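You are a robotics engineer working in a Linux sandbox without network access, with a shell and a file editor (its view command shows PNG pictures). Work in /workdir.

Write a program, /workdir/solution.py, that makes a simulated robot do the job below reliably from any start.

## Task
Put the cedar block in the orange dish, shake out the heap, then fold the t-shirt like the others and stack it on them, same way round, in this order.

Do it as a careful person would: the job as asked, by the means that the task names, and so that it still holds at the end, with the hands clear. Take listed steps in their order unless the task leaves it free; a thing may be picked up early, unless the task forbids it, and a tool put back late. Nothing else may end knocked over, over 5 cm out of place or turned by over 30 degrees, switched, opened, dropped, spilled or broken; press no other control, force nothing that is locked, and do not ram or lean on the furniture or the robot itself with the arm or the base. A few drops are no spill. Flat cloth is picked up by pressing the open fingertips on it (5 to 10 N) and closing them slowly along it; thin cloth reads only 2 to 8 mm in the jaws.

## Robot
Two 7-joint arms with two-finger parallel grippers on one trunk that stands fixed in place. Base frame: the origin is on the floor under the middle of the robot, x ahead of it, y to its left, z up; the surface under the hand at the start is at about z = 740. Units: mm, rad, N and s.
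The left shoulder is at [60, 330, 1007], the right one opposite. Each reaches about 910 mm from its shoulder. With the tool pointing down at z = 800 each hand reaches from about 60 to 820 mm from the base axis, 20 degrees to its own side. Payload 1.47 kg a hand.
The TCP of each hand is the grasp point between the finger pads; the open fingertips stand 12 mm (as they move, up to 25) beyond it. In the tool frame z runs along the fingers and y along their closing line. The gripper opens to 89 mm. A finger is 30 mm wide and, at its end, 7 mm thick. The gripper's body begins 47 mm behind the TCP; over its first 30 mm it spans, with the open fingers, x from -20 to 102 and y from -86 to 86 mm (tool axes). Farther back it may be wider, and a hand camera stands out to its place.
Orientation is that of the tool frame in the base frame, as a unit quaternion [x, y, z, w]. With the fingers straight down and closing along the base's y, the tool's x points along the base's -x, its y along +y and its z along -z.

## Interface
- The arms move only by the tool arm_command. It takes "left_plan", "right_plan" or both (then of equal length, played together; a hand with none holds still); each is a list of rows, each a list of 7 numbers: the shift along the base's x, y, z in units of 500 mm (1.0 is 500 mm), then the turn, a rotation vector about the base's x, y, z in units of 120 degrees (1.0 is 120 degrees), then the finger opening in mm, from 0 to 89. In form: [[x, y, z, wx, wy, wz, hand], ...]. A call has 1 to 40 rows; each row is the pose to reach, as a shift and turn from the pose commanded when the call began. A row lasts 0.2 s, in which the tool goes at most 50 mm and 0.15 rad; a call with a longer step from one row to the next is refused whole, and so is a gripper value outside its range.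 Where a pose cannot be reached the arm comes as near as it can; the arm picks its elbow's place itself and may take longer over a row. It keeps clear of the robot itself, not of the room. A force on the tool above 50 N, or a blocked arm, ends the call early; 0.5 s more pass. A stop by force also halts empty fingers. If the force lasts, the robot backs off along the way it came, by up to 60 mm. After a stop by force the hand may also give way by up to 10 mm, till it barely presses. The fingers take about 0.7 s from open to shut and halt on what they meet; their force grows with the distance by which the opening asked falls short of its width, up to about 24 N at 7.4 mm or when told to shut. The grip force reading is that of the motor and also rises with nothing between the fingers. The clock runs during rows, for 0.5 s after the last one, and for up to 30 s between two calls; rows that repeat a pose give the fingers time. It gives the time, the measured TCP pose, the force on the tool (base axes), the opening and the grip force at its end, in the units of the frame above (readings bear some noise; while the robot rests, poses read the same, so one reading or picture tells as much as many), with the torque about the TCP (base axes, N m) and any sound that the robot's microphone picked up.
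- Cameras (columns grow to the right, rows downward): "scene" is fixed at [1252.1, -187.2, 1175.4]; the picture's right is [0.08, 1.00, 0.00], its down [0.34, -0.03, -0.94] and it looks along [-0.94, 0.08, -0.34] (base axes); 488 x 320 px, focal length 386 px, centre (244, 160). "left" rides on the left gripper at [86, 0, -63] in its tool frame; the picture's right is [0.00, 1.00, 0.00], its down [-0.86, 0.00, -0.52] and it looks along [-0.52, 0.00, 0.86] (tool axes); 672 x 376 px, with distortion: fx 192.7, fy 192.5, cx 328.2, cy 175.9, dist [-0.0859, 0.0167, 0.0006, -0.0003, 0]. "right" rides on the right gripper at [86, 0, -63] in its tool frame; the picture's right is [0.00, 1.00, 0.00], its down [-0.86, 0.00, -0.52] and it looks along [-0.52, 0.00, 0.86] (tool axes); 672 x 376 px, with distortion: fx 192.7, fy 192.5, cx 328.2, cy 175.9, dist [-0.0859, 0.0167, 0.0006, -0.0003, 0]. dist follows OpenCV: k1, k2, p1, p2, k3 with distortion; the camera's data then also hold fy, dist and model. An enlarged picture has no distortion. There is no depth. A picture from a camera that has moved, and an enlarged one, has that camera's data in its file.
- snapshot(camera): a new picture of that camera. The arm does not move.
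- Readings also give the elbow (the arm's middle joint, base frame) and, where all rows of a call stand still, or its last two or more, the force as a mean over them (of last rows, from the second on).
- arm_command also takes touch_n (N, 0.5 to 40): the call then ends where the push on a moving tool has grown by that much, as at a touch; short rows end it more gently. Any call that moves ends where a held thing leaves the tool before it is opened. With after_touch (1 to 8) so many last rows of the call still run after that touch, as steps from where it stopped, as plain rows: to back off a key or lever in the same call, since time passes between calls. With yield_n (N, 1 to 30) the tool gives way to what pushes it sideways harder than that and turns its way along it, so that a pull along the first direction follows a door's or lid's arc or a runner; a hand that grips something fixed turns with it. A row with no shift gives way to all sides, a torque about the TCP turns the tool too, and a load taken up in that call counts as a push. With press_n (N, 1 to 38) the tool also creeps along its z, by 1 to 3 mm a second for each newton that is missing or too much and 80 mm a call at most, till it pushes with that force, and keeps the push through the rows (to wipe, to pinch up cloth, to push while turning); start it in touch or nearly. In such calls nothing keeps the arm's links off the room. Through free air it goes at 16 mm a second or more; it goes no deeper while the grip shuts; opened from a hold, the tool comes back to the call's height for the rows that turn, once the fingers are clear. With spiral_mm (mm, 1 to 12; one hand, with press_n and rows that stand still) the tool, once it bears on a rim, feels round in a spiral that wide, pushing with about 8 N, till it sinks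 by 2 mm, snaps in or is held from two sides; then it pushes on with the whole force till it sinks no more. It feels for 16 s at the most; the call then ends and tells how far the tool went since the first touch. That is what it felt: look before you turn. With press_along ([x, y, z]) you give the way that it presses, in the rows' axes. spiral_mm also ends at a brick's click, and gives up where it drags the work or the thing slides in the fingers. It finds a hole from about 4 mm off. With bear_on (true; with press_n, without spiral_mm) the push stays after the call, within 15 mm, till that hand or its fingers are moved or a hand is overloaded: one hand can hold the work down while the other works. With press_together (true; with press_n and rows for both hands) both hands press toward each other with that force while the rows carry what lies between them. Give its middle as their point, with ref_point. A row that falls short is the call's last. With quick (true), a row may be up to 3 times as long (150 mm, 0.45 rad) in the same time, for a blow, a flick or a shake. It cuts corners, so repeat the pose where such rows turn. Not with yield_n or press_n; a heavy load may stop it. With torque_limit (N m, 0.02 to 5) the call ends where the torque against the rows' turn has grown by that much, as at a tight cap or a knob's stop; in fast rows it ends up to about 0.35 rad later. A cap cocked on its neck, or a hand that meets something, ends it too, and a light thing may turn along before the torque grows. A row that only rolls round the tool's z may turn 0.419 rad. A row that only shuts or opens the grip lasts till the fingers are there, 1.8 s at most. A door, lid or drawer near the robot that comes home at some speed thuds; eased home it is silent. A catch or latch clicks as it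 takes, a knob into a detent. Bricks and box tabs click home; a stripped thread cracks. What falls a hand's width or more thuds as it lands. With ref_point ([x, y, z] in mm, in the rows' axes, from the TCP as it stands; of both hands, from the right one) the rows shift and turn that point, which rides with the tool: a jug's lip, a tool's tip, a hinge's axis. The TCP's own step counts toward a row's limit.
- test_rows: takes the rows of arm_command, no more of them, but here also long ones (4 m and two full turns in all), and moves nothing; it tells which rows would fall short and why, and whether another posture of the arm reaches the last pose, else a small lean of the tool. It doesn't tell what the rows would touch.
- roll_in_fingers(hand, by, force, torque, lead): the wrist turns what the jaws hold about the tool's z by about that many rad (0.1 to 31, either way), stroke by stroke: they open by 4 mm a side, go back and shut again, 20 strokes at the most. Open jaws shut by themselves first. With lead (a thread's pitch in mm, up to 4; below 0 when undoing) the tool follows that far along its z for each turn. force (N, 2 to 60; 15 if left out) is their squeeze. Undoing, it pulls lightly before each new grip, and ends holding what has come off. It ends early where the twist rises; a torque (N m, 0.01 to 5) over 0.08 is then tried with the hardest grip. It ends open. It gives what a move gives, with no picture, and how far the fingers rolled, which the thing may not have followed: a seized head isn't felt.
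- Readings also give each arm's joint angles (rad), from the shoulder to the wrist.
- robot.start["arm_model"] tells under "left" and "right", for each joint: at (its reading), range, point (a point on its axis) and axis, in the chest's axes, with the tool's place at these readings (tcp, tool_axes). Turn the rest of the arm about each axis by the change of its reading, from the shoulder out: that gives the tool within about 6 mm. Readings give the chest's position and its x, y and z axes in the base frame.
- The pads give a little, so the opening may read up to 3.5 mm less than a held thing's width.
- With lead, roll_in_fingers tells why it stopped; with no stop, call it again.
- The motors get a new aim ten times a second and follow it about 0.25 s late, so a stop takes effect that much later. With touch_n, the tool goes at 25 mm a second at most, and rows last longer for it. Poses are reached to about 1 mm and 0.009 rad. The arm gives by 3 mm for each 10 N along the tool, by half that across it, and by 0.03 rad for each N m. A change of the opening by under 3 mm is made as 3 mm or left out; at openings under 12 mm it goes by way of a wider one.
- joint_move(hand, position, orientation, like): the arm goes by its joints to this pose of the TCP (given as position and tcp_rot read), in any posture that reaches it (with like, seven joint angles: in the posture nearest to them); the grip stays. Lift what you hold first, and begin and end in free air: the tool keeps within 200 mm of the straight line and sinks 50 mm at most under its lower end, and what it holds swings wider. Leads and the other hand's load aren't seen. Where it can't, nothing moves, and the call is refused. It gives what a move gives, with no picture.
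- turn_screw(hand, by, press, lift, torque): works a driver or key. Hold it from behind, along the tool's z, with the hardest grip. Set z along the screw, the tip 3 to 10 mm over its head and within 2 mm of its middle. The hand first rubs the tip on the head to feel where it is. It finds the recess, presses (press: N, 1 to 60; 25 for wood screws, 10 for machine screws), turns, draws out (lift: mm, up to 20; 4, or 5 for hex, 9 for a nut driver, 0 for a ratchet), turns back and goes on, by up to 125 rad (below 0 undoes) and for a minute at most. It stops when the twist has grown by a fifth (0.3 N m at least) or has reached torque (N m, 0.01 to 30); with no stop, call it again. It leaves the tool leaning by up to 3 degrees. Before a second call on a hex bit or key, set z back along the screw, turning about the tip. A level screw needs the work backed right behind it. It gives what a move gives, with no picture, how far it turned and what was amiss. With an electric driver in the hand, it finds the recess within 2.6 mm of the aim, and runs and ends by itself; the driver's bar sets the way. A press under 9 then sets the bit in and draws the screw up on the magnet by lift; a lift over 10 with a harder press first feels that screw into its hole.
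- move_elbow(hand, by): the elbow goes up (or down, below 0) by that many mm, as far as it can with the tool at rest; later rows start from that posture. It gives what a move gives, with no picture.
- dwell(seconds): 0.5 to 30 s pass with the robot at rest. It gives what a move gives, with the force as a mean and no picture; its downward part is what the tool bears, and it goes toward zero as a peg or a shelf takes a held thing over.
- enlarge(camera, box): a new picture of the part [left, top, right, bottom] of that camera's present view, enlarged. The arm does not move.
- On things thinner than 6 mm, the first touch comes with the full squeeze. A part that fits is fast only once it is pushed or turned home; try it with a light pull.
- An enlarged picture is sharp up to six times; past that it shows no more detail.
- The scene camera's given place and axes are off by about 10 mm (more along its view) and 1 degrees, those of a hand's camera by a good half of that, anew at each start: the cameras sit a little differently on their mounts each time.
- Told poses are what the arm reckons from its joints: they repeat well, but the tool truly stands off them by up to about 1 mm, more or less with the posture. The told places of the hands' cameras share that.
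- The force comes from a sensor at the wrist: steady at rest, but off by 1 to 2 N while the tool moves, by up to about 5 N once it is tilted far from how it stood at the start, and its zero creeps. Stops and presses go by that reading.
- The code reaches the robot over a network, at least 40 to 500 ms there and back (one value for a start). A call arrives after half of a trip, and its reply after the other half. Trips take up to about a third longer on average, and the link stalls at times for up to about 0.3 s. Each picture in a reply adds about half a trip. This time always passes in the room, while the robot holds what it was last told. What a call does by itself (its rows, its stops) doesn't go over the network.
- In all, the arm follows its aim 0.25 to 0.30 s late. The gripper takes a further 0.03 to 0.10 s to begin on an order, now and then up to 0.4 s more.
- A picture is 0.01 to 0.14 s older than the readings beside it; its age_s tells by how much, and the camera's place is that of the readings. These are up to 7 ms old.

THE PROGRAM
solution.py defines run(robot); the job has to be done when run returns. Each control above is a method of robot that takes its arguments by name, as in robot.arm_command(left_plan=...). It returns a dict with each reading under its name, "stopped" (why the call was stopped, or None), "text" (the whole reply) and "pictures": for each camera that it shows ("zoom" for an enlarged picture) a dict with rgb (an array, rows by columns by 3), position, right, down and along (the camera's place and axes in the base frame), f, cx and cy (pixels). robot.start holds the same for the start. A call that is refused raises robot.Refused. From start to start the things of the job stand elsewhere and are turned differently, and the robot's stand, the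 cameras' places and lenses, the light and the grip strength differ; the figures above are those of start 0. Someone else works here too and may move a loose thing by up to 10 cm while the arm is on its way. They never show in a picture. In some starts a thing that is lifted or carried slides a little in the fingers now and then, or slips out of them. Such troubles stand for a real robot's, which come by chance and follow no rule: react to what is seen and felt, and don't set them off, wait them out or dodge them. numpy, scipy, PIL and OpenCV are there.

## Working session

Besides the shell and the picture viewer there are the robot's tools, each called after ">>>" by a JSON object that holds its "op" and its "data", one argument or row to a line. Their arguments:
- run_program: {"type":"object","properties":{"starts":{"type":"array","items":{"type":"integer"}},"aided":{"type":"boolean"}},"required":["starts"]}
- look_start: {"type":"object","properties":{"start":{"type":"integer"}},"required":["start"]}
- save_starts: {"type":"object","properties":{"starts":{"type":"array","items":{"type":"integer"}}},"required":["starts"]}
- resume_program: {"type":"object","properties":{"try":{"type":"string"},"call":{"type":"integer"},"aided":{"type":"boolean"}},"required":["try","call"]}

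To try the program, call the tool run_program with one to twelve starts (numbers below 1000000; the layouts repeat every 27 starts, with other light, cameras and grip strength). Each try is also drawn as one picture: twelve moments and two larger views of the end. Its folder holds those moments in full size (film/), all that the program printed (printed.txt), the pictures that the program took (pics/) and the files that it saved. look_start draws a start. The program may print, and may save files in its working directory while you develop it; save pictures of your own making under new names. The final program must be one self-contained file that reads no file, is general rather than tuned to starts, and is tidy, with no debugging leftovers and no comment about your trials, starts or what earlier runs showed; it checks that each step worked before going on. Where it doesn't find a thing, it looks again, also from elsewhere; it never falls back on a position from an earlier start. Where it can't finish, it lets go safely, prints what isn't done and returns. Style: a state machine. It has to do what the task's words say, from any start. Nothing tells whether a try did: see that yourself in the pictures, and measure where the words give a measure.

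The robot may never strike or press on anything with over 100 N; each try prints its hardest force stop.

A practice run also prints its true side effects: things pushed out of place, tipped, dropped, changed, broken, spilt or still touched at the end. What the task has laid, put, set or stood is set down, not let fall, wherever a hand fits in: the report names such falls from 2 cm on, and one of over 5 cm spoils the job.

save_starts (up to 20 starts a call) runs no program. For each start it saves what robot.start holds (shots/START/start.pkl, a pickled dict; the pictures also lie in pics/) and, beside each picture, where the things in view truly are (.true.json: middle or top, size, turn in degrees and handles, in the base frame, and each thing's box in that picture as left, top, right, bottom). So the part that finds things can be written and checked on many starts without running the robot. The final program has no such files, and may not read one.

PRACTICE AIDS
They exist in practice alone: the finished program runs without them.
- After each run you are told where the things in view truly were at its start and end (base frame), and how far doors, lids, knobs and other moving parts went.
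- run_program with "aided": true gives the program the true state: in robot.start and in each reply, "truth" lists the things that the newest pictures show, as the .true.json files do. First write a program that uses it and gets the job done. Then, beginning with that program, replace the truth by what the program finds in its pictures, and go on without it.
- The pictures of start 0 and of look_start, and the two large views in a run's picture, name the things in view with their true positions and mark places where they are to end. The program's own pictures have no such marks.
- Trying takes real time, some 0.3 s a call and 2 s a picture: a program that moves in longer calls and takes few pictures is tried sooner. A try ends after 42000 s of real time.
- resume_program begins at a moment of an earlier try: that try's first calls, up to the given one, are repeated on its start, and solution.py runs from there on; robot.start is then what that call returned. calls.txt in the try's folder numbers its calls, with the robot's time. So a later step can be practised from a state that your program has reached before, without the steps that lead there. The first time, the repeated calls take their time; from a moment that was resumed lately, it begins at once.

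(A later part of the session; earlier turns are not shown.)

```bash
cd /workdir; sed -n 1,290p src/e_job.py
```

```text
# ---------------------------------------------------------------- handling cloth

PINCH_OPENING = 40.0
EDGE_INSET = 9.0                               # the outer finger lands beside the cloth
GRIP_DEPTH = EDGE_INSET + PINCH_OPENING / 2    # this much of an edge ends up between the jaws
FOLD_AT_SHOULDER, FOLD_AT_HEM = 100.0, 86.0    # half widths at which the sides are turned in
CUFF_OFFSET = 35.0
HEM_SHORT_OF_COLLAR = 35.0
SCOOP_TILT, SCOOP_DEPTH = 35.0, 22.0
HANDS_APART = 128.0                            # side by side, with the cameras outward
STEEPEST = 45.0                                # most lean with which a hand stays clear of the things on the table
# Half the outline of the folded shirt, about its middle.
FOLD_CORNER, SHOULDER_CORNER, PACKET_LENGTH = np.array([-109.0, 88.0]), np.array([82.0, 94.0]), 226.0


def tip_recess(opening):
    """How far the fingertips draw back as they open."""
    return float(np.interp(opening, [30, 45, 60, 75, 89], [0.0, 1.6, 4.0, 7.8, 12.9]))


def pinch_pose(hand, place, closing, middle=180, level=TABLE + 2):
    """Open fingertips on either side of a place. They lean, across the closing line, only if the arm needs it."""
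    upright = Pose(place, level, closing_yaw(hand, place, closing, middle), grip=PINCH_OPENING)
    pose = upright
    for _ in range(2):
        lean = within_reach(hand, pose.but(lean=(0, 0)), left_of(closing)).lean
        angle = math.radians(np.linalg.norm(lean))
        # A leaning finger lands on its corner, half its width from its middle.
        pose = upright.but(lean=lean).shifted(15 * min(1.0, angle / 0.2) * math.cos(angle) * unit(lean), 15 * math.sin(angle))
    return pose


def corner_pinch(hand, cloth, index):
    """A pinch of a corner: over its longer edge, or else as the arm gets there most upright."""
    tip = cloth.outline[index]
    edges = sorted(cloth.edges_at(index), key=lambda edge: -edge[1])
    inward = unit(edges[0][0] + edges[1][0])
    options = []
    for along, _ in edges:
        across = left_of(along) * np.sign(left_of(along) @ inward)
        options.append(pinch_pose(hand, tip + 20 * along + 5 * across, across))
    options.append(pinch_pose(hand, tip + 27 * inward, left_of(direction(azimuth(hand, tip)))))
    return min(zip(options, (0, 14, 10)), key=lambda o: np.linalg.norm(o[0].lean) + o[1] + out_of_reach(hand, o[0]))[0]


def mirrored(point, on_line, along):
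    across = left_of(along)
    return point - 2 * across * (across @ (point - on_line))


def arc(start, end, height):
    """Poses on a half ellipse from one pose over to another."""
    count = max(6, int(distance(start.xy, end.xy) / 21))
    parts = np.arange(1, count + 1) / count
    return [start.toward(end, t).but(xy=start.toward(end, (1 - math.cos(math.pi * t)) / 2).xy).shifted(dz=height * math.sin(math.pi * t))
            for t in parts]


LAY = ((0, 0, 0), (0.2, 0.25, 8), (0.6, 0.64, 20), (0.87, 0.91, 28), (1, 1, 30))


class Hands:
    """What the hands do with cloth."""

    def __init__(self, arms):
        self.arms = arms

    def pinch(self, poses):
        """Press the open fingertips on the cloth and close them along it. True if every hand has cloth."""
        self.arms.make_room(*poses)
        if (max(np.linalg.norm(pose.lean) for pose in poses.values()) > STEEPEST
                or not self.arms.approach({hand: pose.shifted(dz=40) for hand, pose in poses.items()})):
            return False
        self.arms.move({hand: [pose.shifted(dz=20), pose.shifted(dz=8), pose] for hand, pose in poses.items()})
        self.arms.move({hand: [self.arms.pose[hand].but(grip=pose.grip * part) for part in (1, 0.8, 0.6, 0.4, 0.2, 0, 0)]
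                        for hand, pose in poses.items()}, press_n=7, press_along=[0, 0, -1])
        if self.arms.holding(*poses):
            return True
        self.let_go(list(poses), np.zeros(2))
        return False

    def let_go(self, hands, onward, length=40.0):
        """Open a little and stroke the end of the cloth flat on the way out."""
        def way(pose):
            return [pose, pose.shifted(0.5 * length * onward), pose.shifted(length * onward, 6), pose.shifted((length + 8) * onward, 45)]

        self.arms.move({hand: way(self.arms.pose[hand].but(grip=22.0)) for hand in hands}, step=22)
        if self.arms.gap() < 240:
            apart = unit(self.arms.pose["left"].xy - self.arms.pose["right"].xy)
            self.arms.travel({hand: [self.arms.pose[hand].shifted(70 * SIDE[hand] * apart, 70)] for hand in HANDS})

    def wipe(self, strokes, level, opening=0.0, force=3.0):
        """Press the fingertips lightly on the cloth and draw it along. Each stroke is a start, an end and a closing line."""
        poses = {hand: Pose(start, level, closing_yaw(hand, start, closing), grip=opening) for hand, (start, _, closing) in strokes.items()}
        self.arms.make_room(*poses)
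        if not self.arms.approach({hand: pose.shifted(dz=35) for hand, pose in poses.items()}):
            return
        self.arms.move({hand: [pose.shifted(dz=12), pose.shifted(dz=-tip_recess(opening))] for hand, pose in poses.items()})
        self.arms.move({hand: [self.arms.pose[hand].but(xy=end)] for hand, (_, end, _) in strokes.items()},
                       step=12, rest=1, press_n=force, press_along=[0, 0, -1])
        self.arms.move({hand: [self.arms.pose[hand].shifted(dz=40)] for hand in poses})

    def turn_in(self, pose, hand, inward, natural, natural_inward, on_line, along, land=16.0):
        """Pinch an edge and lay it over a fold line, where its natural place has its mirror image."""
        if not self.pinch({hand: pose}):
            return False
        goal = mirrored(natural + PINCH_OPENING / 2 * natural_inward, on_line, along)
        onward = -mirrored(natural_inward, np.zeros(2), along)
        turn = wrapped(heading(-onward) - heading(inward), 180)
        start = self.arms.pose[hand].but(z=pose.z)
        end = Pose(goal, TABLE + land, start.yaw + turn, -20 * onward)
        self.arms.move({hand: arc(start, within_reach(hand, end), 0.35 * distance(start.xy, goal))})
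        held = self.arms.holding(hand)
        self.let_go([hand], onward)
        return held

    def scoop(self, edges, inward, yaws):
        """Slide the lower fingers under a folded edge and close on all its layers."""
        sine, cosine = math.sin(math.radians(SCOOP_TILT)), math.cos(math.radians(SCOOP_TILT))

        def pose(hand, depth, opening, lift):
            return Pose(edges[hand] + (depth + opening / 2 * cosine) * inward, TABLE + (opening / 2 + 7) * sine + lift,
                        yaws[hand], SCOOP_TILT * inward, opening)

        self.arms.make_room(*edges)
        if not self.arms.approach({hand: pose(hand, -16, 36, 8) for hand in edges}):
            return False
        self.arms.move({hand: [pose(hand, -16, 36, -8)] for hand in edges}, step=4, touch_n=2)
        lift = min(self.arms.pose[hand].z - pose(hand, 0, 36, 0).z for hand in edges)
        self.arms.move({hand: [pose(hand, SCOOP_DEPTH, 36, lift)]
                        + [pose(hand, SCOOP_DEPTH, opening, lift + 1) for opening in (28, 20, 12)]
                        + [pose(hand, SCOOP_DEPTH, 6, lift + 1).but(grip=0.0)] for hand in edges}, step=10, rest=1)
        if self.arms.holding(*edges):
            return True
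        self.let_go(list(edges), -inward)
        return False

    def carry(self, hands, source, goal, level, flip):
        """Take a folded shirt by one edge, let it hang and lay it down again, its free edge first.

        Source and goal are frames from the middle of that edge into the shirt.
        """
        arms, hang = self.arms, source.length - SCOOP_DEPTH
        turn = wrapped(heading(goal.axis) - heading(source.axis) + 180 * flip)
        if len(hands) == 2:
            offsets = {hand: SIDE[hand] * HANDS_APART / 2 for hand in hands}
            yaws = {hand: closing_yaw(hand, source.middle, source.axis, 270) for hand in hands}
        else:
            hand, = hands
            offsets = {hand: 0.0}
            options = [(closing_yaw(hand, source.middle, source.axis, middle), turn + way) for middle in (90, 270) for way in (-360, 0, 360)]
            yaw, turn = min(options, key=lambda o: max(abs(SIDE[hand] * (y - azimuth(hand, xy)) - 180) for y, xy in (
                (o[0], source.middle), (sum(o), goal.middle), (sum(o), goal.world(source.length)))))
            yaws = {hand: yaw}
        across = np.sign(source.axis[0]) or 1
        if not self.scoop({hand: source.world(0, across * v) for hand, v in offsets.items()}, source.axis, yaws):
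            return False
        top, ways = level + hang + 35, {}
        for hand, v in offsets.items():
            ways[hand] = [Pose(source.world(SCOOP_DEPTH + u, across * v * wider), z, yaws[hand], lean * source.axis)
                          for u, z, lean, wider in ((15, 820, 25, 1.0), (0.4 * hang, TABLE + 0.82 * hang, 10, 1.03), (0.7 * hang, top, 0, 1.06))]
            ways[hand].append(Pose(goal.world(source.length + 8, 1.06 * v), top, yaws[hand] + turn))
        if not arms.move(ways, rest=2) or not arms.holding(*hands):
            raise GiveUp("the folded shirt was lost on the way")
        self.note()
        arms.move({hand: [Pose(goal.world(source.length - t * (hang + 3), 1.04 * v), level + 10 + (1 - s) * (hang - 6), yaws[hand] + turn, lean * goal.axis)
                          for t, s, lean in LAY] for hand, v in offsets.items()}, step=25)
        self.settle(hands, goal)
        self.let_go(hands, -goal.axis, 36.0)
        return True

    def note(self):
        pass

    def settle(self, hands, goal):
        pass

    def spread(self, hand, place, across, level):
        """Smooth out a pleat by opening the fingertips on it."""
        pose = Pose(place, level + 30, closing_yaw(hand, place, across), grip=30.0)
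        self.arms.approach({hand: pose})
        self.arms.move({hand: [pose.but(z=level)]}, step=5, touch_n=2)
        touch = self.arms.pose[hand]
        self.arms.move({hand: [touch.but(grip=g).shifted(dz=-tip_recess(g)) for g in np.linspace(38, OPEN, 7)]
                        + [touch.but(grip=OPEN).shifted(dz=dz) for dz in (15, 55)]})


# ---------------------------------------------------------------- the job

class Job:
    """The state machine. Each state looks, acts, and returns the state that comes next."""

    STEPS = ("putting the block in the dish", "shaking out the heap", "folding the t-shirt", "stacking the t-shirt")
    TRIES = 6

    def __init__(self, robot):
        self.arms = Arms(robot)
        self.hands = Hands(self.arms)
        self.eyes = Eyes(robot, self.arms)
        self.steps_done = 0
        self.pile_level = TABLE + 46
        self.pile = self.dish = self.block = self.shirt_at = self.frame = None

    def run(self, state):
        visits = Counter()
        while state is not None:
            visits[state] += 1
            if visits[state] > self.TRIES:
                raise GiveUp(f"{state.__name__.replace('_', ' ')} failed too often")
            state = state()

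    # What several states need.

    def see_pile(self):
        self.pile = self.eyes.locate("pile", lambda view, near: find_pile(view, near, self.pile_level), self.pile and self.pile.middle)

    def see_shirt(self, level=TABLE + 3, height=560.0, hand=None):
        cloth = self.eyes.locate("shirt", lambda view, near: Cloth.find(view, near, level), self.shirt_at, height, hand)
        self.shirt_at = cloth.middle
        return cloth

    def near_end(self, margin):
        """The x nearest to the robot at which cloth is laid."""
        return max(self.eyes.table.corners()[:, 0].min() + margin, 235.0)

    def is_free(self, place, margin):
        return (place[0] > self.near_end(margin) and self.eyes.table.beyond(place) < -margin
                and min(self.pile.beyond(place) - 25, self.dish.beyond(place)) > margin)

    def lane(self, *parts):
        """The y nearest the robot's middle at which parts (x from, x to, half width) lie free on the table."""
        ys = np.arange(-600.0, 600.0, 5)
        sides = self.eyes.table.corners()[:, 1]
        room = np.minimum(ys - sides.min(), sides.max() - ys) - max(part[2] for part in parts) + 15
        for corners in (self.pile.corners(25), self.dish.corners()):
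            low, high = corners.min(axis=0), corners.max(axis=0)
            for start, end, half in parts:
                if start < high[0] and end > low[0]:
                    room = np.minimum(room, np.maximum(low[1] - ys, ys - high[1]) - half)
        return ys[np.argmin(abs(ys) + 20 * np.maximum(30 - room, 0))]

    def abreast(self, x, y, z, half_span):
        """Both hands side by side, with their jaws closing along x."""
        return {hand: Pose(np.array([x, y + SIDE[hand] * half_span]), z, SIDE[hand] * (90.0 if abs(pose.yaw) < 180 else 270.0))
                for hand, pose in self.arms.pose.items()}

    def both(self, *stations, **options):
        self.arms.move({hand: [station[hand] for station in stations] for hand in HANDS}, **options)

    def shake(self, dx, dz):
        rest = dict(self.arms.pose)
        flick = {hand: pose.shifted((dx, 0), dz) for hand, pose in rest.items()}
        self.both(flick, rest, flick, rest, rest, step=135, quick=True)

    # The states.

    def survey(self):
        for hand in HANDS:
            self.arms.unwind(hand)
        self.eyes.survey()
        self.see_pile()
        return self.find_block

    def find_block(self):
        def on_its_support(view, near):
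            block = find_block(view, near, self.pile_level)
            if block and self.pile.beyond(block.middle) < 10:
                return block, self.pile_level
            block = find_block(view, near, TABLE + 3)
            return block and (block, TABLE + 3)

        self.dish = self.eyes.locate("dish", find_dish, self.dish and self.dish.middle, 380.0)
        self.block, self.support = self.eyes.locate("block", on_its_support, self.block and self.block.middle, 380.0)
        if self.dish.beyond(self.block.corners()).max() < 0:
            self.steps_done = 1
            self.see_pile()
            return self.take_heap
        return self.move_block

    def move_block(self):
        arms, block, dish = self.arms, self.block, self.dish
        hand = nearer_hand(block.middle, dish.middle)
        grip = Pose(block.middle, self.support + BLOCK_HEIGHT + 12, closing_yaw(hand, block.middle, left_of(block.axis)), grip=block.width + 24)
        arms.make_room(hand)
        arms.approach({hand: grip})
        arms.move({hand: [grip.but(z=self.support - 15)]}, step=5, touch_n=2)
        touched = arms.pose[hand].z + tip_recess(grip.grip)
        if touched > self.support + 0.6 * BLOCK_HEIGHT:
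            return self.find_block
        held = grip.but(z=touched + 4, grip=max(block.width - 16, 0))
```

```bash
cd /workdir; sed -n 290,544p src/e_job.py; cat src/z_debug.py; cat dev/v2.py
```

```text
        held = grip.but(z=touched + 4, grip=max(block.width - 16, 0))
        arms.move({hand: [held.but(grip=grip.grip), held]}, rest=2)
        if arms.width(hand) < held.grip + 3:
            arms.move({hand: [held.but(grip=grip.grip)]})
            return self.find_block
        if self.support > TABLE + BLOCK_HEIGHT:
            self.pile_level = touched
        yaw = held.yaw + wrapped(heading(dish.axis) - heading(block.axis), 180)
        over = held.but(xy=dish.middle, z=self.pile_level + 20, yaw=yaw_near(hand, dish.middle, yaw, 180, 180))
        if arms.move({hand: [held.but(z=over.z), over, over.but(z=TABLE + 26)]}):
            arms.move({hand: [over.but(z=TABLE)]}, step=4, touch_n=3)
            self.block = replace(block, middle=dish.middle)
        free = arms.pose[hand].but(grip=min(arms.width(hand) + 11, OPEN))
        arms.move({hand: [free, free, free.shifted(dz=40)]})
        return self.find_block

    def take_heap(self):
        """Pinch the two corners of the heap that lie farthest apart."""
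        cloth = self.see_shirt(TABLE + 2, 480.0)
        corners = cloth.farthest_corners()
        poses = {hand: corner_pinch(hand, cloth, corners[hand]) for hand in HANDS}
        if max(np.linalg.norm(pose.lean) for pose in poses.values()) > 27 and self.draw_nearer(cloth, corners):
            return self.take_heap
        return self.shake_out if self.hands.pinch(poses) else self.take_heap

    def draw_nearer(self, cloth, corners):
        """Draw the heap along by one corner till each hand gets at its own. False if that would not help."""
        tips = {hand: cloth.outline[index] for hand, index in corners.items()}
        drags = ((lead, direction(heading(tips[lead] - cloth.middle) + swerve), length)
                 for length in range(0, 600, 10) for swerve in sorted(range(-50, 51, 10), key=abs) for lead in HANDS)
        for lead, onward, length in drags:
            moved = {hand: tips[hand] + max(length - (0 if hand == lead else 40), 0) * onward for hand in HANDS}
            if all(distance(moved[hand], SHOULDER[hand][:2]) < 750 for hand in HANDS) and self.is_free(moved[lead], 60):
                break
        else:
            return False
        if length == 0:
            return False
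        hand = nearer_hand(tips[lead])
        pose = corner_pinch(hand, cloth, corners[lead])
        if self.hands.pinch({hand: pose}):
            start = pose.but(grip=0.0)
            end = start.but(xy=pose.xy + max(length, 60) * onward, z=TABLE + 5, lean=(0, 0))
            self.arms.move({hand: [start.shifted(10 * onward, 25), end.shifted(-15 * onward, 20), end]}, step=35)
            self.hands.let_go([hand], onward, 25.0)
            self.shirt_at = cloth.middle + (length - 40) * onward
        return True

    def shake_out(self):
        """Lift the shirt by the two corners, pull them apart, shake it and draw it out over the table."""
        arms, x = self.arms, self.near_end(45)
        y = self.lane((x - 40, x + 140, 250), (x, x + 430, 170))
        start = dict(arms.pose)
        half = max(distance(start["left"].xy, start["right"].xy) / 2, 180.0)
        up = self.abreast(x + 300, y, 1080.0, half)
        halfway = {hand: start[hand].toward(up[hand], 0.4).but(z=960.0) for hand in HANDS}
        self.both({hand: pose.shifted(dz=70) for hand, pose in start.items()}, halfway, up)
        if arms.holding(*HANDS):
            self.both({hand: arms.pose[hand].shifted((0, SIDE[hand] * (300 - half))) for hand in HANDS}, step=5, touch_n=3)
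            half = distance(arms.pose["left"].xy, arms.pose["right"].xy) / 2 - 5
            self.both(self.abreast(x + 330, y, 1075.0, half))
            self.shake(0, 110)
        self.both(*(self.abreast(x + dx, y, z, half) for dx, z in ((400, 1050), (60, 800), (0, 760))))
        self.hands.let_go(HANDS, np.array([-1.0, 0.0]), 20.0)
        self.shirt_at = np.array([x + 140, y])
        return self.judge_shirt

    def judge_shirt(self):
        """See how the shirt lies and choose what it needs next."""
        self.cloth = self.see_shirt()
        self.frame = self.cloth.lying_open()
        if self.frame and self.cloth.daisy is None:
            self.steps_done = 2
            return self.spread_sleeves
        self.frame = self.cloth.hem() or self.frame and replace(self.frame, width=2 * HEM_CORNER[1])
        return self.lay_flat if self.frame else self.take_heap

    def hem_pinches(self, cloth, hem, inset, middle):
        """A pinch for each hand near one end of a hem."""
        places = []
        for side in (1, -1):
            v = max(hem.width / 2 - inset, HANDS_APART / 2)
            while depth_in(cloth.outline, hem.world(EDGE_INSET + 12, side * v)) < 10 and v > HANDS_APART / 2 + 3:
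                v -= 3
            places.append(hem.world(cloth.ends(hem, side * v, 10)[0] + EDGE_INSET, side * v))
        places.sort(key=lambda place: -place[1])
        return {hand: pinch_pose(hand, place, hem.axis, middle, TABLE + 3) for hand, place in zip(HANDS, places)}

    def lay_flat(self):
        """Hang the shirt by its hem, shake it and lay it on its front."""
        arms, hem = self.arms, self.frame
        poses = self.hem_pinches(self.cloth, hem, 18, 150)
        if not self.hands.pinch(poses):
            return self.judge_shirt
        # The side that faces the way in which the hands go comes to lie below.
        front = np.sign(hem.axis[0]) * (-1 if self.cloth.daisy is None else 1)
        near = self.near_end(30)
        x = near if front < 0 else near + 450
        y = self.lane((x - 315 * front - 85, x - 315 * front + 85, 245), (near, near + 500, 175))
        half = distance(poses["left"].xy, poses["right"].xy) / 2 - 2
        start = dict(arms.pose)
        up = self.abreast(near + 360, y, 1215.0, half)
        halfway = {hand: start[hand].toward(up[hand], 0.5).shifted(50 * hem.axis) for hand in HANDS}
        self.both({hand: pose.shifted(dz=55) for hand, pose in start.items()}, halfway, up)
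        self.shake(-60, 0)
        stations = ((515, 1195), (400, 1095), (285, 995), (172, 893), (75, 800), (GRIP_DEPTH + 12, 760), (GRIP_DEPTH, 746))
        self.both(*(self.abreast(x - front * back, y, z, half) for back, z in stations))
        self.hands.let_go(HANDS, np.array([front, 0.0]))
        self.shirt_at = np.array([near + 220, y])
        return self.judge_shirt

    def spread_sleeves(self):
        """Draw the sleeves out till they lie flat."""
        frame = self.frame
        for _ in range(2):
            strokes = {}
            for hand, side in zip(HANDS, np.sign(frame.axis[0]) * np.array([1, -1])):
                tip = frame.local(self.cloth.cuff(frame, side)[0])
                inset = np.array([-14, -14 * side])
                strokes[hand] = frame.world(*tip + inset), frame.world(*CUFF_TIP * (1, side) + inset + (0, 3 * side)), left_of(frame.axis)
            if max(distance(start, end) for start, end, _ in strokes.values()) < 16:
                break
            self.draw_sleeves(strokes)
            self.cloth = self.see_shirt()
            frame = self.cloth.lying_open()
            if frame is None:
                return self.judge_shirt
        self.frame = frame
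        return self.fold_sides

    def draw_sleeves(self, strokes):
        self.hands.wipe(strokes, TABLE + 4)

    def fold_sides(self):
        """Turn each side in, first by the corner of the hem and then by the cuff."""
        cloth, hem = self.cloth, self.frame
        for side in (-1, 1):
            for by_cuff in (False, True):
                collar = cloth.collar(hem)
                frame = Box(hem.middle, unit(collar - hem.middle))
                on_line = frame.world(SHOULDER_POINT[0], side * FOLD_AT_SHOULDER)
                along = unit(on_line - frame.world(0, side * FOLD_AT_HEM))
                if by_cuff:
                    tip, down_cuff = cloth.cuff(frame, side)
                    inward = left_of(down_cuff) * np.sign(left_of(down_cuff) @ (collar - tip))
                    place = tip + CUFF_OFFSET * down_cuff + EDGE_INSET * inward
                    natural_tip, natural_low = (frame.world(u, side * v) for u, v in (CUFF_TIP, CUFF_LOW))
                    natural_inward = side * left_of(unit(natural_low - natural_tip))
                    natural = natural_tip + CUFF_OFFSET * unit(natural_low - natural_tip) + EDGE_INSET * natural_inward
                else:
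                    inward = natural_inward = -side * left_of(frame.axis)
                    place = natural = frame.world(25, cloth.sides(frame, 30)[side < 0]) + EDGE_INSET * inward
                hand = nearer_hand(place, mirrored(natural, on_line, along))
                for _ in range(2):
                    if self.hands.turn_in(pinch_pose(hand, place, inward), hand, inward, natural, natural_inward, on_line, along, 16.0 if by_cuff else 10.0):
                        break
                else:
                    return self.judge_shirt
                cloth = self.see_shirt(TABLE + 5, hand=hand)
        self.cloth, self.frame = cloth, Box(hem.middle, unit(cloth.collar(hem) - hem.middle))
        return self.fold_in_half

    def fold_in_half(self):
        """Lay the hem over to just short of the collar."""
        cloth, frame = self.cloth, self.frame
        left, right = cloth.sides(frame, 35)
        hem = Box(frame.world(0, (left + right) / 2), frame.axis, 0.0, left - right)
        poses = self.hem_pinches(cloth, hem, 22, 270)
        if not self.hands.pinch(poses):
            self.cloth = self.see_shirt(TABLE + 6)
            return self.fold_in_half
        goal = frame.world(frame.local(cloth.collar(frame))[0] - HEM_SHORT_OF_COLLAR - GRIP_DEPTH, np.mean(cloth.sides(frame, 350)))
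        half = distance(poses["left"].xy, poses["right"].xy) / 2
        ways = {}
        for hand, pose in poses.items():
            end = pose.but(xy=goal + np.sign(hem.local(pose.xy)[1]) * half * left_of(frame.axis), z=TABLE + 26, lean=(0, 0), grip=0.0)
            ways[hand] = arc(pose.but(grip=0.0), within_reach(hand, end), 125.0)
        count = min(map(len, ways.values()))
        self.arms.move({hand: way[-count:] for hand, way in ways.items()})
        self.hands.let_go(HANDS, frame.axis)
        self.shirt_at = frame.world(320)
        return self.turn_over

    def see_packet(self):
        """The folded shirt on the table, as a frame from the middle of its fold to its collar."""
        cloth = self.see_shirt(TABLE + 12, 450.0)
        frame = replace(self.frame, middle=cloth.middle)
        left, right = cloth.sides(frame, -55)
        fold = np.mean([cloth.ends(frame, (left + right) / 2 + v, 12)[0] for v in (-55, 0, 55)])
        start = frame.world(fold, (left + right) / 2)
        self.cloth = cloth
        return Box(start, frame.axis, frame.local(cloth.outline)[:, 0].max() - fold, left - right)

    def on_pile(self, length):
        return Box(self.pile.world(-length / 2), self.pile.axis)

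    def both_reach_pile(self):
        return distance(self.pile.world(PACKET_LENGTH / 2, HANDS_APART / 2), SHOULDER["left"][:2]) < 885

    def turn_over(self):
        """Turn the folded shirt face up with one hand; if the other cannot help later, lay it straight on the pile."""
        self.see_pile()
        packet = self.see_packet()
        self.steps_done = 3
        if self.both_reach_pile():
            x = self.near_end(70) + 30
            goal, level = Box(np.array([x, self.lane((x - 60, x + 260, 135))]), np.array([1.0, 0.0])), TABLE
        else:
            goal, level = self.on_pile(packet.length), self.pile_level
        if not self.flip(packet, goal, level):
            return self.turn_over
        self.frame, self.shirt_at = goal, goal.world(packet.length / 2)
        return self.stack if level == TABLE else self.tidy

    def flip(self, packet, goal, level):
        return self.hands.carry([nearer_hand(packet.middle, goal.world(packet.length))], packet, goal, level, flip=True)

    def stack(self):
        """Take the folded shirt by both ends of its fold and lay it on the pile."""
        packet = self.see_packet()
        if not self.hands.carry(HANDS, packet, self.on_pile(packet.length), self.pile_level, flip=self.cloth.daisy is None):
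            return self.stack
        self.shirt_at = self.pile.middle
        return self.tidy

    def tidy(self):
        """Draw out the corner that falls shortest of the pile's."""
        pile = self.pile
        for _ in range(4):
            cloth = self.see_shirt(self.pile_level + 10, 420.0)
            faults = []
            for corner, toward in ((FOLD_CORNER, (-1, 1)), (SHOULDER_CORNER, (0.8, 1))):
                for side in (1, -1):
                    outward = unit(np.multiply(toward, (1, side)))
                    found = pile.local(cloth.outline[cloth.outermost(pile, outward)])
                    shift = corner * (1, side) - found
                    faults.append((shift @ outward, found - 24 * outward, shift))
            short, start, shift = max(faults, key=lambda fault: fault[0])
            if short < 10:
                break
            start, end = pile.world(*start), pile.world(*start + shift)
            self.hands.wipe({nearer_hand(start): (start, end, unit(end - start))}, self.pile_level + 6)
        else:
            self.see_shirt(self.pile_level + 10, 420.0)
        self.steps_done = 4
        self.arms.make_room()
        return None


def run(robot):
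    job = Job(robot)
    try:
        job.run(job.survey)
    except (GiveUp, robot.Refused) as reason:
        print(f"Not done: {', '.join(job.STEPS[job.steps_done:])} ({reason})")


# ======== development only
import pickle, time, os, re, traceback
START = int((re.findall(r"start(\d+)", os.getcwd()) or [0])[0])
T0 = time.time(); STATE = {"n": 0, "truth": None, "name": ""}
def log(*a):
    with open("log.txt", "a") as f: print(*a, file=f)
def fmt(p): return str(np.round(p.vector()).astype(int).tolist()).replace(" ", "")
def shirt_truth(T):
    t = [t for t in T or [] if "pink" in t["name"]]
    return {k: t[0][k] for k in ("own_corners", "neck", "lies_open", "top_z")} if t else None
_note0 = Arms._note
def _note(self, r, grips):
    _note0(self, r, grips)
    log(f"  t={r['time']:.1f} R{time.time()-T0:.0f}", *[f"{h[0]}{fmt(self.pose[h])} w{self.width(h)} F{np.round(r[h+'_contact_force']).astype(int).tolist()} J{np.round(r[h+'_joint angles'][:3],1).tolist()}".replace(', ',',') for h in (grips or HANDS)],
        (r["stopped"] or "")[:75], *[l[:200] for l in r["text"].split("\n") if "reach" in l or "Sound" in l or "sound" in l])
Arms._note = _note
def _picture(self, hand, box):
    r = self.robot.enlarge(camera=hand, box=box); p = r["pictures"]["zoom"]
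    view = View(hand, p); view.remount(self.offsets[hand])
    STATE["n"] += 1; name = f"v{STATE['n']:02d}_{STATE['name']}"
    if box != self.WIDE or self.table is not None:
        pickle.dump((p, r.get("truth"), hand, self.offsets[hand]), open(name + ".pkl", "wb")); log("  view", name, hand, shirt_truth(r.get("truth")) or "")
    return view
Eyes.picture = _picture
def _wrap(name):
    f = getattr(Job, name)
    def g(self):
        STATE["name"] = name; STATE["n"] += 1
        log(f"== {name} t={self.arms.reply['time']:.1f} R{time.time()-T0:.0f} calls={STATE.get('calls')}")
        keep = {k: v for k, v in vars(self).items() if k not in ("arms", "hands", "eyes", "cloth")}
        keep = {k: (("Box", vars(v)) if isinstance(v, Box) else v) for k, v in keep.items()}
        pickle.dump((name, keep, self.eyes.offsets, self.eyes.table and vars(self.eyes.table)), open(f"s{STATE['n']:02d}_{name}.state", "wb"))
        return f(self)
    g.__name__ = name; setattr(Job, name, g)
for _n in [n for n, f in vars(Job).items() if callable(f) and f.__code__.co_argcount == 1 and not f.__code__.co_flags & 4 and not n.startswith(("see_", "_")) and n not in ("give_up", "both_reach_pile")]: _wrap(_n)
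class Counted:
    def __init__(s, r): s.r = r; s.start = r.start; s.Refused = r.Refused; STATE["calls"] = 0
    def __getattr__(s, n):
        def f(**k):
            STATE["calls"] += 1
            return getattr(s.r, n)(**k)
        return f
def restore(job, path):
    name, keep, job.eyes.offsets, table = pickle.load(open(path, "rb"))
    job.eyes.table = Box(**table)
    for k, v in keep.items(): setattr(job, k, Box(**v[1]) if isinstance(v, tuple) and v and isinstance(v[0], str) else v)
    for h in HANDS:
        if job.arms.reply[h + "_gripper_force"] > 10: job.arms.pose[h] = job.arms.pose[h].but(grip=0.0)
    return getattr(job, name)
_run0 = run
def run(robot):
    if "setup" in globals(): setup()
    if "resume" in globals(): return resume(Job(Counted(robot)))
    _run0(Counted(robot))

STARTS = [54, 57, 67, 58, 63, 65, 68, 76, 80, 62, 69, 78]
def _scene(self):
    self.arms.robot.snapshot(camera="scene")
def _pinch_pull(self, strokes):
    poses = {}
    for hand, (start, end, closing) in strokes.items():
        out = closing * np.sign(closing @ (start - self.frame.middle))
        poses[hand] = pinch_pose(hand, start + 10 * out, closing), out
    if self.hands.pinch({h: p for h, (p, _) in poses.items()}):
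        ways = {}
        for h, (p, out) in poses.items():
            start, end, _ = strokes[h]; a = p.but(grip=0.0); b = a.but(xy=end - 10 * out, z=TABLE + 5)
            ways[h] = [a.shifted(dz=30), b.shifted(dz=25), b]
        self.arms.move(ways)
        self.arms.move({h: [q, q.shifted(15 * poses[h][1]), q.shifted(30 * poses[h][1], 5), q.shifted(38 * poses[h][1], 45)]
                        for h in HANDS for q in [self.arms.pose[h].but(grip=22.0)]}, step=22)
def _side_flip(self, packet, goal, level):
    mid = replace(packet, middle=packet.world(packet.length / 2 - 8)); left, right = self.cloth.sides(mid, 0)
    source = Box(mid.world(0, right), left_of(packet.axis), left - right)
    target = Box(goal.world(packet.length / 2 - 8, (left - right) / 2), -left_of(goal.axis))
    return self.hands.carry([nearer_hand(source.middle, target.middle)], source, target, level, flip=True)
def _spin(self):
    self.see_pile(); packet = self.see_packet(); self.steps_done = 3
    c = packet.world(packet.length / 2); hand = nearer_hand(c); arms = self.arms
    pose = Pose(c, TABLE + 6, closing_yaw(hand, c, packet.axis, 90), grip=OPEN)
    to = np.array([self.near_end(20) + 130, c[1]]); turn = 180 * SIDE[hand] - heading(packet.axis)
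    arms.make_room(hand); arms.approach({hand: pose.shifted(dz=45)}); arms.move({hand: [pose.shifted(dz=15), pose.shifted(dz=-8)]})
    arms.move({hand: [arms.pose[hand].but(xy=(c + to) / 2, yaw=pose.yaw + turn / 2)]}, press_n=3, press_along=[0, 0, -1])
    arms.move({hand: [arms.pose[hand].but(xy=to, yaw=pose.yaw + turn)]}, press_n=3, press_along=[0, 0, -1], rest=1)
    arms.move({hand: [arms.pose[hand].shifted(dz=60)]})
    self.frame = Box(to, np.array([-1.0, 0.0])); self.shirt_at = to
    return self.stack
def _wiggle(self, hands, goal):
    if len(hands) == 1:
        h, = hands; p = self.arms.pose[h]; a = left_of(goal.axis)
        self.arms.move({h: [p.shifted(s * 22 * a) for s in (1, 1, -1, -1, 1, 1, -1, -1, 0)]}, step=50)
def setup():
    global SCOOP_DEPTH
    k = STARTS.index(START); Hands.note = _scene
    mode = ["spin", "spin", "fold", "side", "fold", "side", "deep", "side", "wiggle", "deep", "side", "wiggle"][k]
    if k % 2: Job.draw_sleeves = _pinch_pull
    if mode == "side": Job.flip = _side_flip; SCOOP_DEPTH = 30.0
    if mode == "deep": SCOOP_DEPTH = 42.0
    if mode == "wiggle": Hands.settle = _wiggle
    if mode == "spin": Job.turn_over = _spin; _wrap("turn_over")
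    Job.TRIES = 3
    log("variant", mode, "pull" if k % 2 else "wipe")
```

```bash
cd /workdir; cat dev/mock.py dev/lib.py dev/seq.py dev/fin.py; ls; ls tries 2>/dev/null | tail -30
```

```text
exec(open('/workdir/dev/lib.py').read())
import json
class Refused(Exception): pass
class Mock:
    Refused=Refused
    def __init__(s,n):
        s.start=pickle.load(open(f'shots/{n}/start.pkl','rb')); s.r=dict(s.start); s.rows=0; s.calls=0; s.job=None; s.state=''; s.warn={}; s.t={}
    def w(s,k,v):
        k=s.state+':'+k; s.warn[k]=max(s.warn.get(k,0),round(v))
    def joint_move(s,**k): return s.r
    def snapshot(s,**k): return s.r
    def arm_command(s,**k):
        r=dict(s.r); r['stopped']=None; s.calls+=1; track={}
        for h in HANDS:
            P=k.get(h+'_plan')
            if P is None: continue
            P=np.array(P); assert 1<=len(P)<=40
            q=3 if k.get('quick') else 1
            d=np.diff(np.vstack([np.zeros(3),P[:,:3]*500]),axis=0); R=Rotation.from_rotvec(np.vstack([np.zeros(3),P[:,3:6]*math.radians(120)]))
            a=(R[1:]*R[:-1].inv()).magnitude()
            if np.linalg.norm(d,axis=1).max()>50*q: s.w('STEP',np.linalg.norm(d,axis=1).max())
            if a.max()>0.15*q: s.w('TURN',a.max()*100)
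            p0=np.array(s.r[h+'_position']); R0=Rotation.from_quat(s.r[h+'_tcp_rot']); yaw=s.job.arms.pose[h].yaw; track[h]=[]
            for i,row in enumerate(P):
                pos=p0+row[:3]*500; rot=R[i+1]*R0
                f=rot.apply([0,0,1]); tip=pos+25*f
                lean=math.degrees(math.acos(np.clip(-f[2],-1,1)))*unit(f[:2]); y=heading((tilt(lean).inv()*rot).apply([-1,0,0])); yaw+=wrapped(y-yaw)
                pose=Pose(tip[:2],tip[2],yaw,lean); track[h].append(pose)
                j=SIDE[h]*(yaw-azimuth(h,tip[:2]))
                if not 12<j<348: s.w('J7'+h[0],abs(j-180))
                if out_of_reach(h,pose)>8: s.w('reach'+h[0],out_of_reach(h,pose))
                if tip[2]<770 and np.linalg.norm(lean)>22 and s.state not in('stack','turn_over'): s.w('lowlean'+h[0],np.linalg.norm(lean))
                if k.get('touch_n') and s.state=='move_block' and tip[2]<(782 if row[6]>50 else 748): r['stopped']='touch'; break
            r[h+'_position']=pos.tolist(); r[h+'_tcp_rot']=rot.as_quat().tolist(); r[h+'_joint angles']=[0]*6+[math.radians(j-180)]
            r[h+'_grip_width']=max(P[-1,6],3.0) if s.state!='move_block' else max(P[-1,6],37)
            n=len(P)
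        for i in range(n):
            ps=[(track[h][min(i,len(track[h])-1)] if h in track else s.job.arms.pose[h]) for h in HANDS]
            pts=[np.array([p.behind_tip(l) for l in (90,180,270)]+[p.behind_tip(90)+p.rotation().apply([70,0,0])]) for p in ps]
            g=np.linalg.norm(pts[0][:,None]-pts[1],axis=2).min()
            if g<120: s.w('close',120-g)
        s.t[s.state]=s.t.get(s.state,0)+n*0.2+0.8
        s.r=r; return r
def synth(frame,half,white=False):
    half=np.array(half); poly=np.vstack([half,half[::-1]*(1,-1)])
    W=frame.world(*poly.T); org=W.mean(axis=0)-460; rgb=np.zeros((613,613,3),'u1'); rgb[:]=(110,135,150)
    cv2.fillPoly(rgb,[np.round((W-org)/1.5).astype('i4')],(220,130,160))
    if white: cv2.circle(rgb,tuple(np.round((frame.world(150)-org)/1.5).astype(int).tolist()),25,(230,230,230),-1)
    top=Map(rgb,org,1.5); return Cloth(top,top.patches(top.shirt,8000,gap=8)[0],frame.world(150) if white else None)
FULL=[(0,0),HEM_CORNER,ARMPIT,CUFF_LOW,CUFF_TIP,SHOULDER_POINT,COLLAR_TIP,NAPE]
def truth(n):
    T={}
    for f in glob.glob(f'shots/{n}/pics/*.true.json'):
        J=json.load(open(f)); J=J if isinstance(J,list) else J.get('things',J.get('truth'))
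        for t in J: T.setdefault(t['name'],t)
    return list(T.values())
def go(n,face=True):
    T=truth(n); m=Mock(n); job=Job(m); m.job=job
    ctr=lambda k:np.array(thing(T,k).get('centre') or thing(T,k).get('top'))[:2]
    pile=Box(ctr('teal'),direction(3),217,180); dish=Box(ctr('dish'),direction(88),120,90); tray=ctr('tray') if thing(T,'tray') else np.array([380.,-700])
    job.eyes.table=Box(np.array([tray[0]-180+400,tray[1]+800-650]),direction(90),1300,800)
    job.eyes.survey=job.eyes.sweep; job.eyes.picture=lambda h,b:None
    S={'last':None,'n':0}; C=pickle.load(open('tmp/cal016.pkl','rb'))
    def locate(colour,find,near=None,height=420.0,hand=None):
        if colour=='pile': th=pile
        elif colour=='dish': th=dish
        elif colour=='block': th=(Box(dish.middle,dish.axis,70,38),743) if S['last']=='move_block' else (Box(ctr('block'),direction(thing(T,'block')['yaw']),70,38),786)
        else:
            L=S['last']
            if m.state=='take_heap':
                k=n if n in C else 0
                p,TT=pickle.load(open(f'runs/016_start{k}/heap.pkl','rb')); v=View('left',p); v.remount(C[k]['left'])
                c=lambda TT:np.array(thing(TT,'pink').get('centre') or thing(TT,'pink').get('top'))[:2]
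                sh=c(T)-c(truth(k)); v.place=v.place+np.r_[sh,0]; top=v.overhead(c(T),460,742,1.5); o=top.patches(top.shirt,8000,gap=8)[0]
                if L=='take_heap':
                    mv=job.shirt_at-Cloth(top,o).middle; mv=mv+40*unit(mv); o=o+mv; top.origin=top.origin+mv; m.warn['drag']=mv.round().tolist()
                th=Cloth(top,o)
            elif m.state=='judge_shirt' and L=='shake_out': th=synth(Box(job.shirt_at+(150,0),direction(175)),[(0,0),HEM_CORNER,(200,170),(280,245),(300,0)],face)
            elif m.state=='judge_shirt': th=synth(Box(job.shirt_at-(220,0),direction(2)),[(0,0),HEM_CORNER,ARMPIT,(255,170),(333,200),SHOULDER_POINT,COLLAR_TIP,NAPE])
            elif m.state=='spread_sleeves': th=synth(job.frame,FULL)
            elif m.state=='turn_over': th=synth(job.frame,[(210,0),(210,92),(390,97),COLLAR_TIP,NAPE])
            elif m.state=='fold_sides':
                S['n']+=1; th=synth(job.frame,FULL if S['n']<2 else [(0,0),(0,85),(390,97),COLLAR_TIP,NAPE])
            elif m.state=='stack': th=synth(Box(job.frame.world(-210 if job.frame.axis[0]>0 else -320),job.frame.axis),[(210,0),(210,92),(390,97),COLLAR_TIP,NAPE],job.frame.axis[0]>0)
            else: th=synth(Box(pile.world(-320),pile.axis),[(210,0),(210,62),(390,97),COLLAR_TIP,NAPE],True)
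        at=th[0].middle if isinstance(th,tuple) else th.middle
        looking=hand or nearer_hand(at); job.arms.make_room(looking); job.arms.approach({looking:job.eyes.vantage(looking,at,height,180)})
        return th
    job.eyes.locate=locate
    st=job.survey; seq=[]
    while st and len(seq)<18:
        S['last']=m.state; m.state=st.__name__; seq.append(m.state); st=st()
    print(n,'lane',job.frame.middle,len(seq),m.calls,m.warn)
    return m,seq
if __name__=='__main__':
    for n in ([int(a) for a in sys.argv[1:]] or range(27)):
        try:
            if os.environ.get('VAR'):
                exec(open('/workdir/dev/lib.py').read()); START=n; log=print; _wrap=lambda n:0
                exec(open(os.environ['VAR']).read()); setup(); Job.TRIES=6
                if 'turn_over' in vars(Job): Job.turn_over.__name__='turn_over'
            m,seq=go(n%27)
        except Exception as e:
            import traceback; print(n,traceback.format_exc()[-500:])
    print(seq,{k:round(v) for k,v in m.t.items()})
import sys,glob,pickle,time,os
os.system('cd /workdir; cat src/a_head.py src/b_arms.py src/c_vision.py src/d_things.py src/e_job.py > tmp/clean.py')
exec(compile(open('/workdir/tmp/clean.py').read(),'/workdir/tmp/clean.py','exec'))
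np.set_printoptions(precision=1,suppress=True,linewidth=200)
def load(d,n,h=None):
    p,T=pickle.load(open(f'{d}/{n}.pkl','rb')); return View(h or n[:-1],p),T
def loadv(f):
    p,T,h,off=pickle.load(open(f,'rb')); v=View(h,p); v.remount(off); return v,T
def loads(f):
    name,keep,off,table=pickle.load(open(f,'rb'))
    return {k:(Box(**v[1]) if isinstance(v,tuple) and v and isinstance(v[0],str) else v) for k,v in keep.items()}
def thing(T,k): return ([t for t in T or [] if k in t['name']]+[None])[0]
exec(open('/workdir/dev/t_v.py').read().split('\n',1)[1])
# usage: seq.py run starts... : overhead shirt views in order
exec(open('/workdir/dev/lib.py').read())
def shirt_views(d,skip=('survey','find_block')):
    for f in sorted(glob.glob(d+'/v*.pkl'),key=lambda f:int(os.path.basename(f)[1:].split('_')[0])):
        if any(k in f for k in skip): continue
        v,T=loadv(f)
        if v.focal<200: continue
        yield os.path.basename(f)[:-4],v,T
def centre(v):
    top=v.overhead(v.ground(v.centre[None]-(0,60))[0],500,745,5.0); P=top.patches(top.shirt,12000,10,10)
    return Box.around(P[0]).middle if P and v.shows_whole(P[0],745) else None
if __name__=='__main__':
    run=sys.argv[1]; pat=os.environ.get('PAT','').split(','); N=int(os.environ.get('N',6)); sc=float(os.environ.get('SC',2)); R=float(os.environ.get('R',270)); ims=[]; COLS=int(os.environ.get('COLS',N))
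    for s in sys.argv[2:]:
        row=[]
        for n,v,T in shirt_views(f'runs/{run}_start{s}'):
            if not any(p in n for p in pat): continue
            c=centre(v)
            if c is None: continue
            row.append(show(v.overhead(c,R,float(os.environ.get('Z',745)),sc),txt=f'{s} {n}'))
        row=row[int(os.environ.get('SKIP',0)):][:N]
        ims+=row+[np.zeros((10,10,3),'u1')]*(-len(row)%COLS)
    tiles(ims,COLS)
# fin.py run starts: close views on the pile with the pile's true rectangle (green) and +25 (yellow)
exec(open('/workdir/dev/seq.py').read().split("if __name__")[0])
run=sys.argv[1]; ims=[]; COLS=int(os.environ.get('COLS',5)); N=int(os.environ.get('N',5))
for s in sys.argv[2:]:
    d=f'runs/{run}_start{s}'; V=[x for x in shirt_views(d) if any(k in x[0] for k in os.environ.get('PAT','tidy').split(','))]
    if not V: continue
    st=loads(sorted(glob.glob(d+'/s*.state'),key=lambda f:int(os.path.basename(f)[1:].split('_')[0]))[-1]); pile=st['pile']; row=[]
    for n,v,T in (V if len(V)<=N else V[:N-1]+V[-1:]):
        top=v.overhead(pile.middle,170,795,0.9); im=top.rgb.copy()
        for m,c in ((0,(0,255,0)),(25,(255,255,0))):
            cv2.polylines(im,[np.round((Box(pile.middle,pile.axis,229,189).corners(m)-top.origin)/top.scale).astype('i4')],True,c,1)
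        top.rgb=im; t=thing(T,'pink')
        row.append(show(top,txt=f"{s} {n[:8]} "+(f"{t.get('size')} z{t['top_z']:.0f}" if t else '')))
    ims+=row+([np.zeros((10,10,3),'u1')]*(-len(row)%COLS) if N>1 else [])
tiles(ims,COLS)
build.sh
dev
pics
runs
shots
solution.py
src
src_018
src_019
start0
tmp
```

```bash
cd /workdir; cat dev/t_v.py; N=18 COLS=9 SC=2.8 R=290 python3 dev/seq.py 019 54 57; ls runs/019_start54 runs/019_start54/film | head -80; cat runs/019_start54/printed.txt
```

```text
exec(open('/workdir/dev/t_cal.py').read().split("if __name__")[0])
def cal(d):
    L=[load(d,f'{h}{k}') for h in HANDS for k in range(5)]
    off,tab=calibrate([v for v,_ in L]); T={}
    for _,TT in L:
        for t in TT: T[t['name']]=t
    return off,tab,T,[v for v,_ in L]
def show(m,pts=(),lines=(),txt=None,k=1):
    im=np.ascontiguousarray(m.rgb[:,:,::-1]); im=cv2.resize(im,None,fx=k,fy=k,interpolation=cv2.INTER_CUBIC)
    px=lambda p:np.round((np.asarray(p)[...,:2]-m.origin)/m.scale*k).astype('i4')
    for l in lines: cv2.polylines(im,[px(l[0])],len(l)<3,l[1],1)
    for p in pts: cv2.circle(im,tuple(px(p[0]).tolist()),3,p[1],1)
    im=np.ascontiguousarray(im.transpose(1,0,2)[::-1,::-1])
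    if txt: cv2.putText(im,txt,(3,14),0,0.5,(0,0,0),3); cv2.putText(im,txt,(3,14),0,0.5,(0,255,255),1)
    return im
def corners(b): return b.world(np.array([1,1,-1,-1])*b.length/2,np.array([1,-1,-1,1])*b.width/2)
def tiles(ims,cols,out='/workdir/tmp/m.png'):
    H=max(i.shape[0] for i in ims); W=max(i.shape[1] for i in ims)
    ims=[cv2.copyMakeBorder(i,0,H-i.shape[0],0,W-i.shape[1],0) for i in ims]
    while len(ims)%cols: ims.append(ims[0]*0)
    cv2.imwrite(out,np.vstack([np.hstack(ims[i:i+cols]) for i in range(0,len(ims),cols)]))
runs/019_start54:
calls.txt
film
film.png
log.txt
pics
printed.txt
s01_survey.state
s13_find_block.state
s16_move_block.state
s17_find_block.state
s21_take_heap.state
s23_shake_out.state
s24_judge_shirt.state
s26_lay_flat.state
s27_judge_shirt.state
s29_spread_sleeves.state
s31_fold_sides.state
s36_fold_in_half.state
s37_turn_over.state
s40_stack.state
s42_tidy.state
solution.py
v12_survey.pkl
v14_find_block.pkl
v15_find_block.pkl
v18_find_block.pkl
v19_find_block.pkl
v20_find_block.pkl
v22_take_heap.pkl
v25_judge_shirt.pkl
v28_judge_shirt.pkl
v30_spread_sleeves.pkl
v32_fold_sides.pkl
v33_fold_sides.pkl
v34_fold_sides.pkl
v35_fold_sides.pkl
v38_turn_over.pkl
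v39_turn_over.pkl
v41_stack.pkl
v43_tidy.pkl
v44_tidy.pkl

runs/019_start54/film:
00_0s.png
01_19s.png
02_40s.png
03_64s.png
04_88s.png
05_109s.png
06_132s.png
07_157s.png
08_187s.png
09_239s.png
10_282s.png
11_320s.png
```

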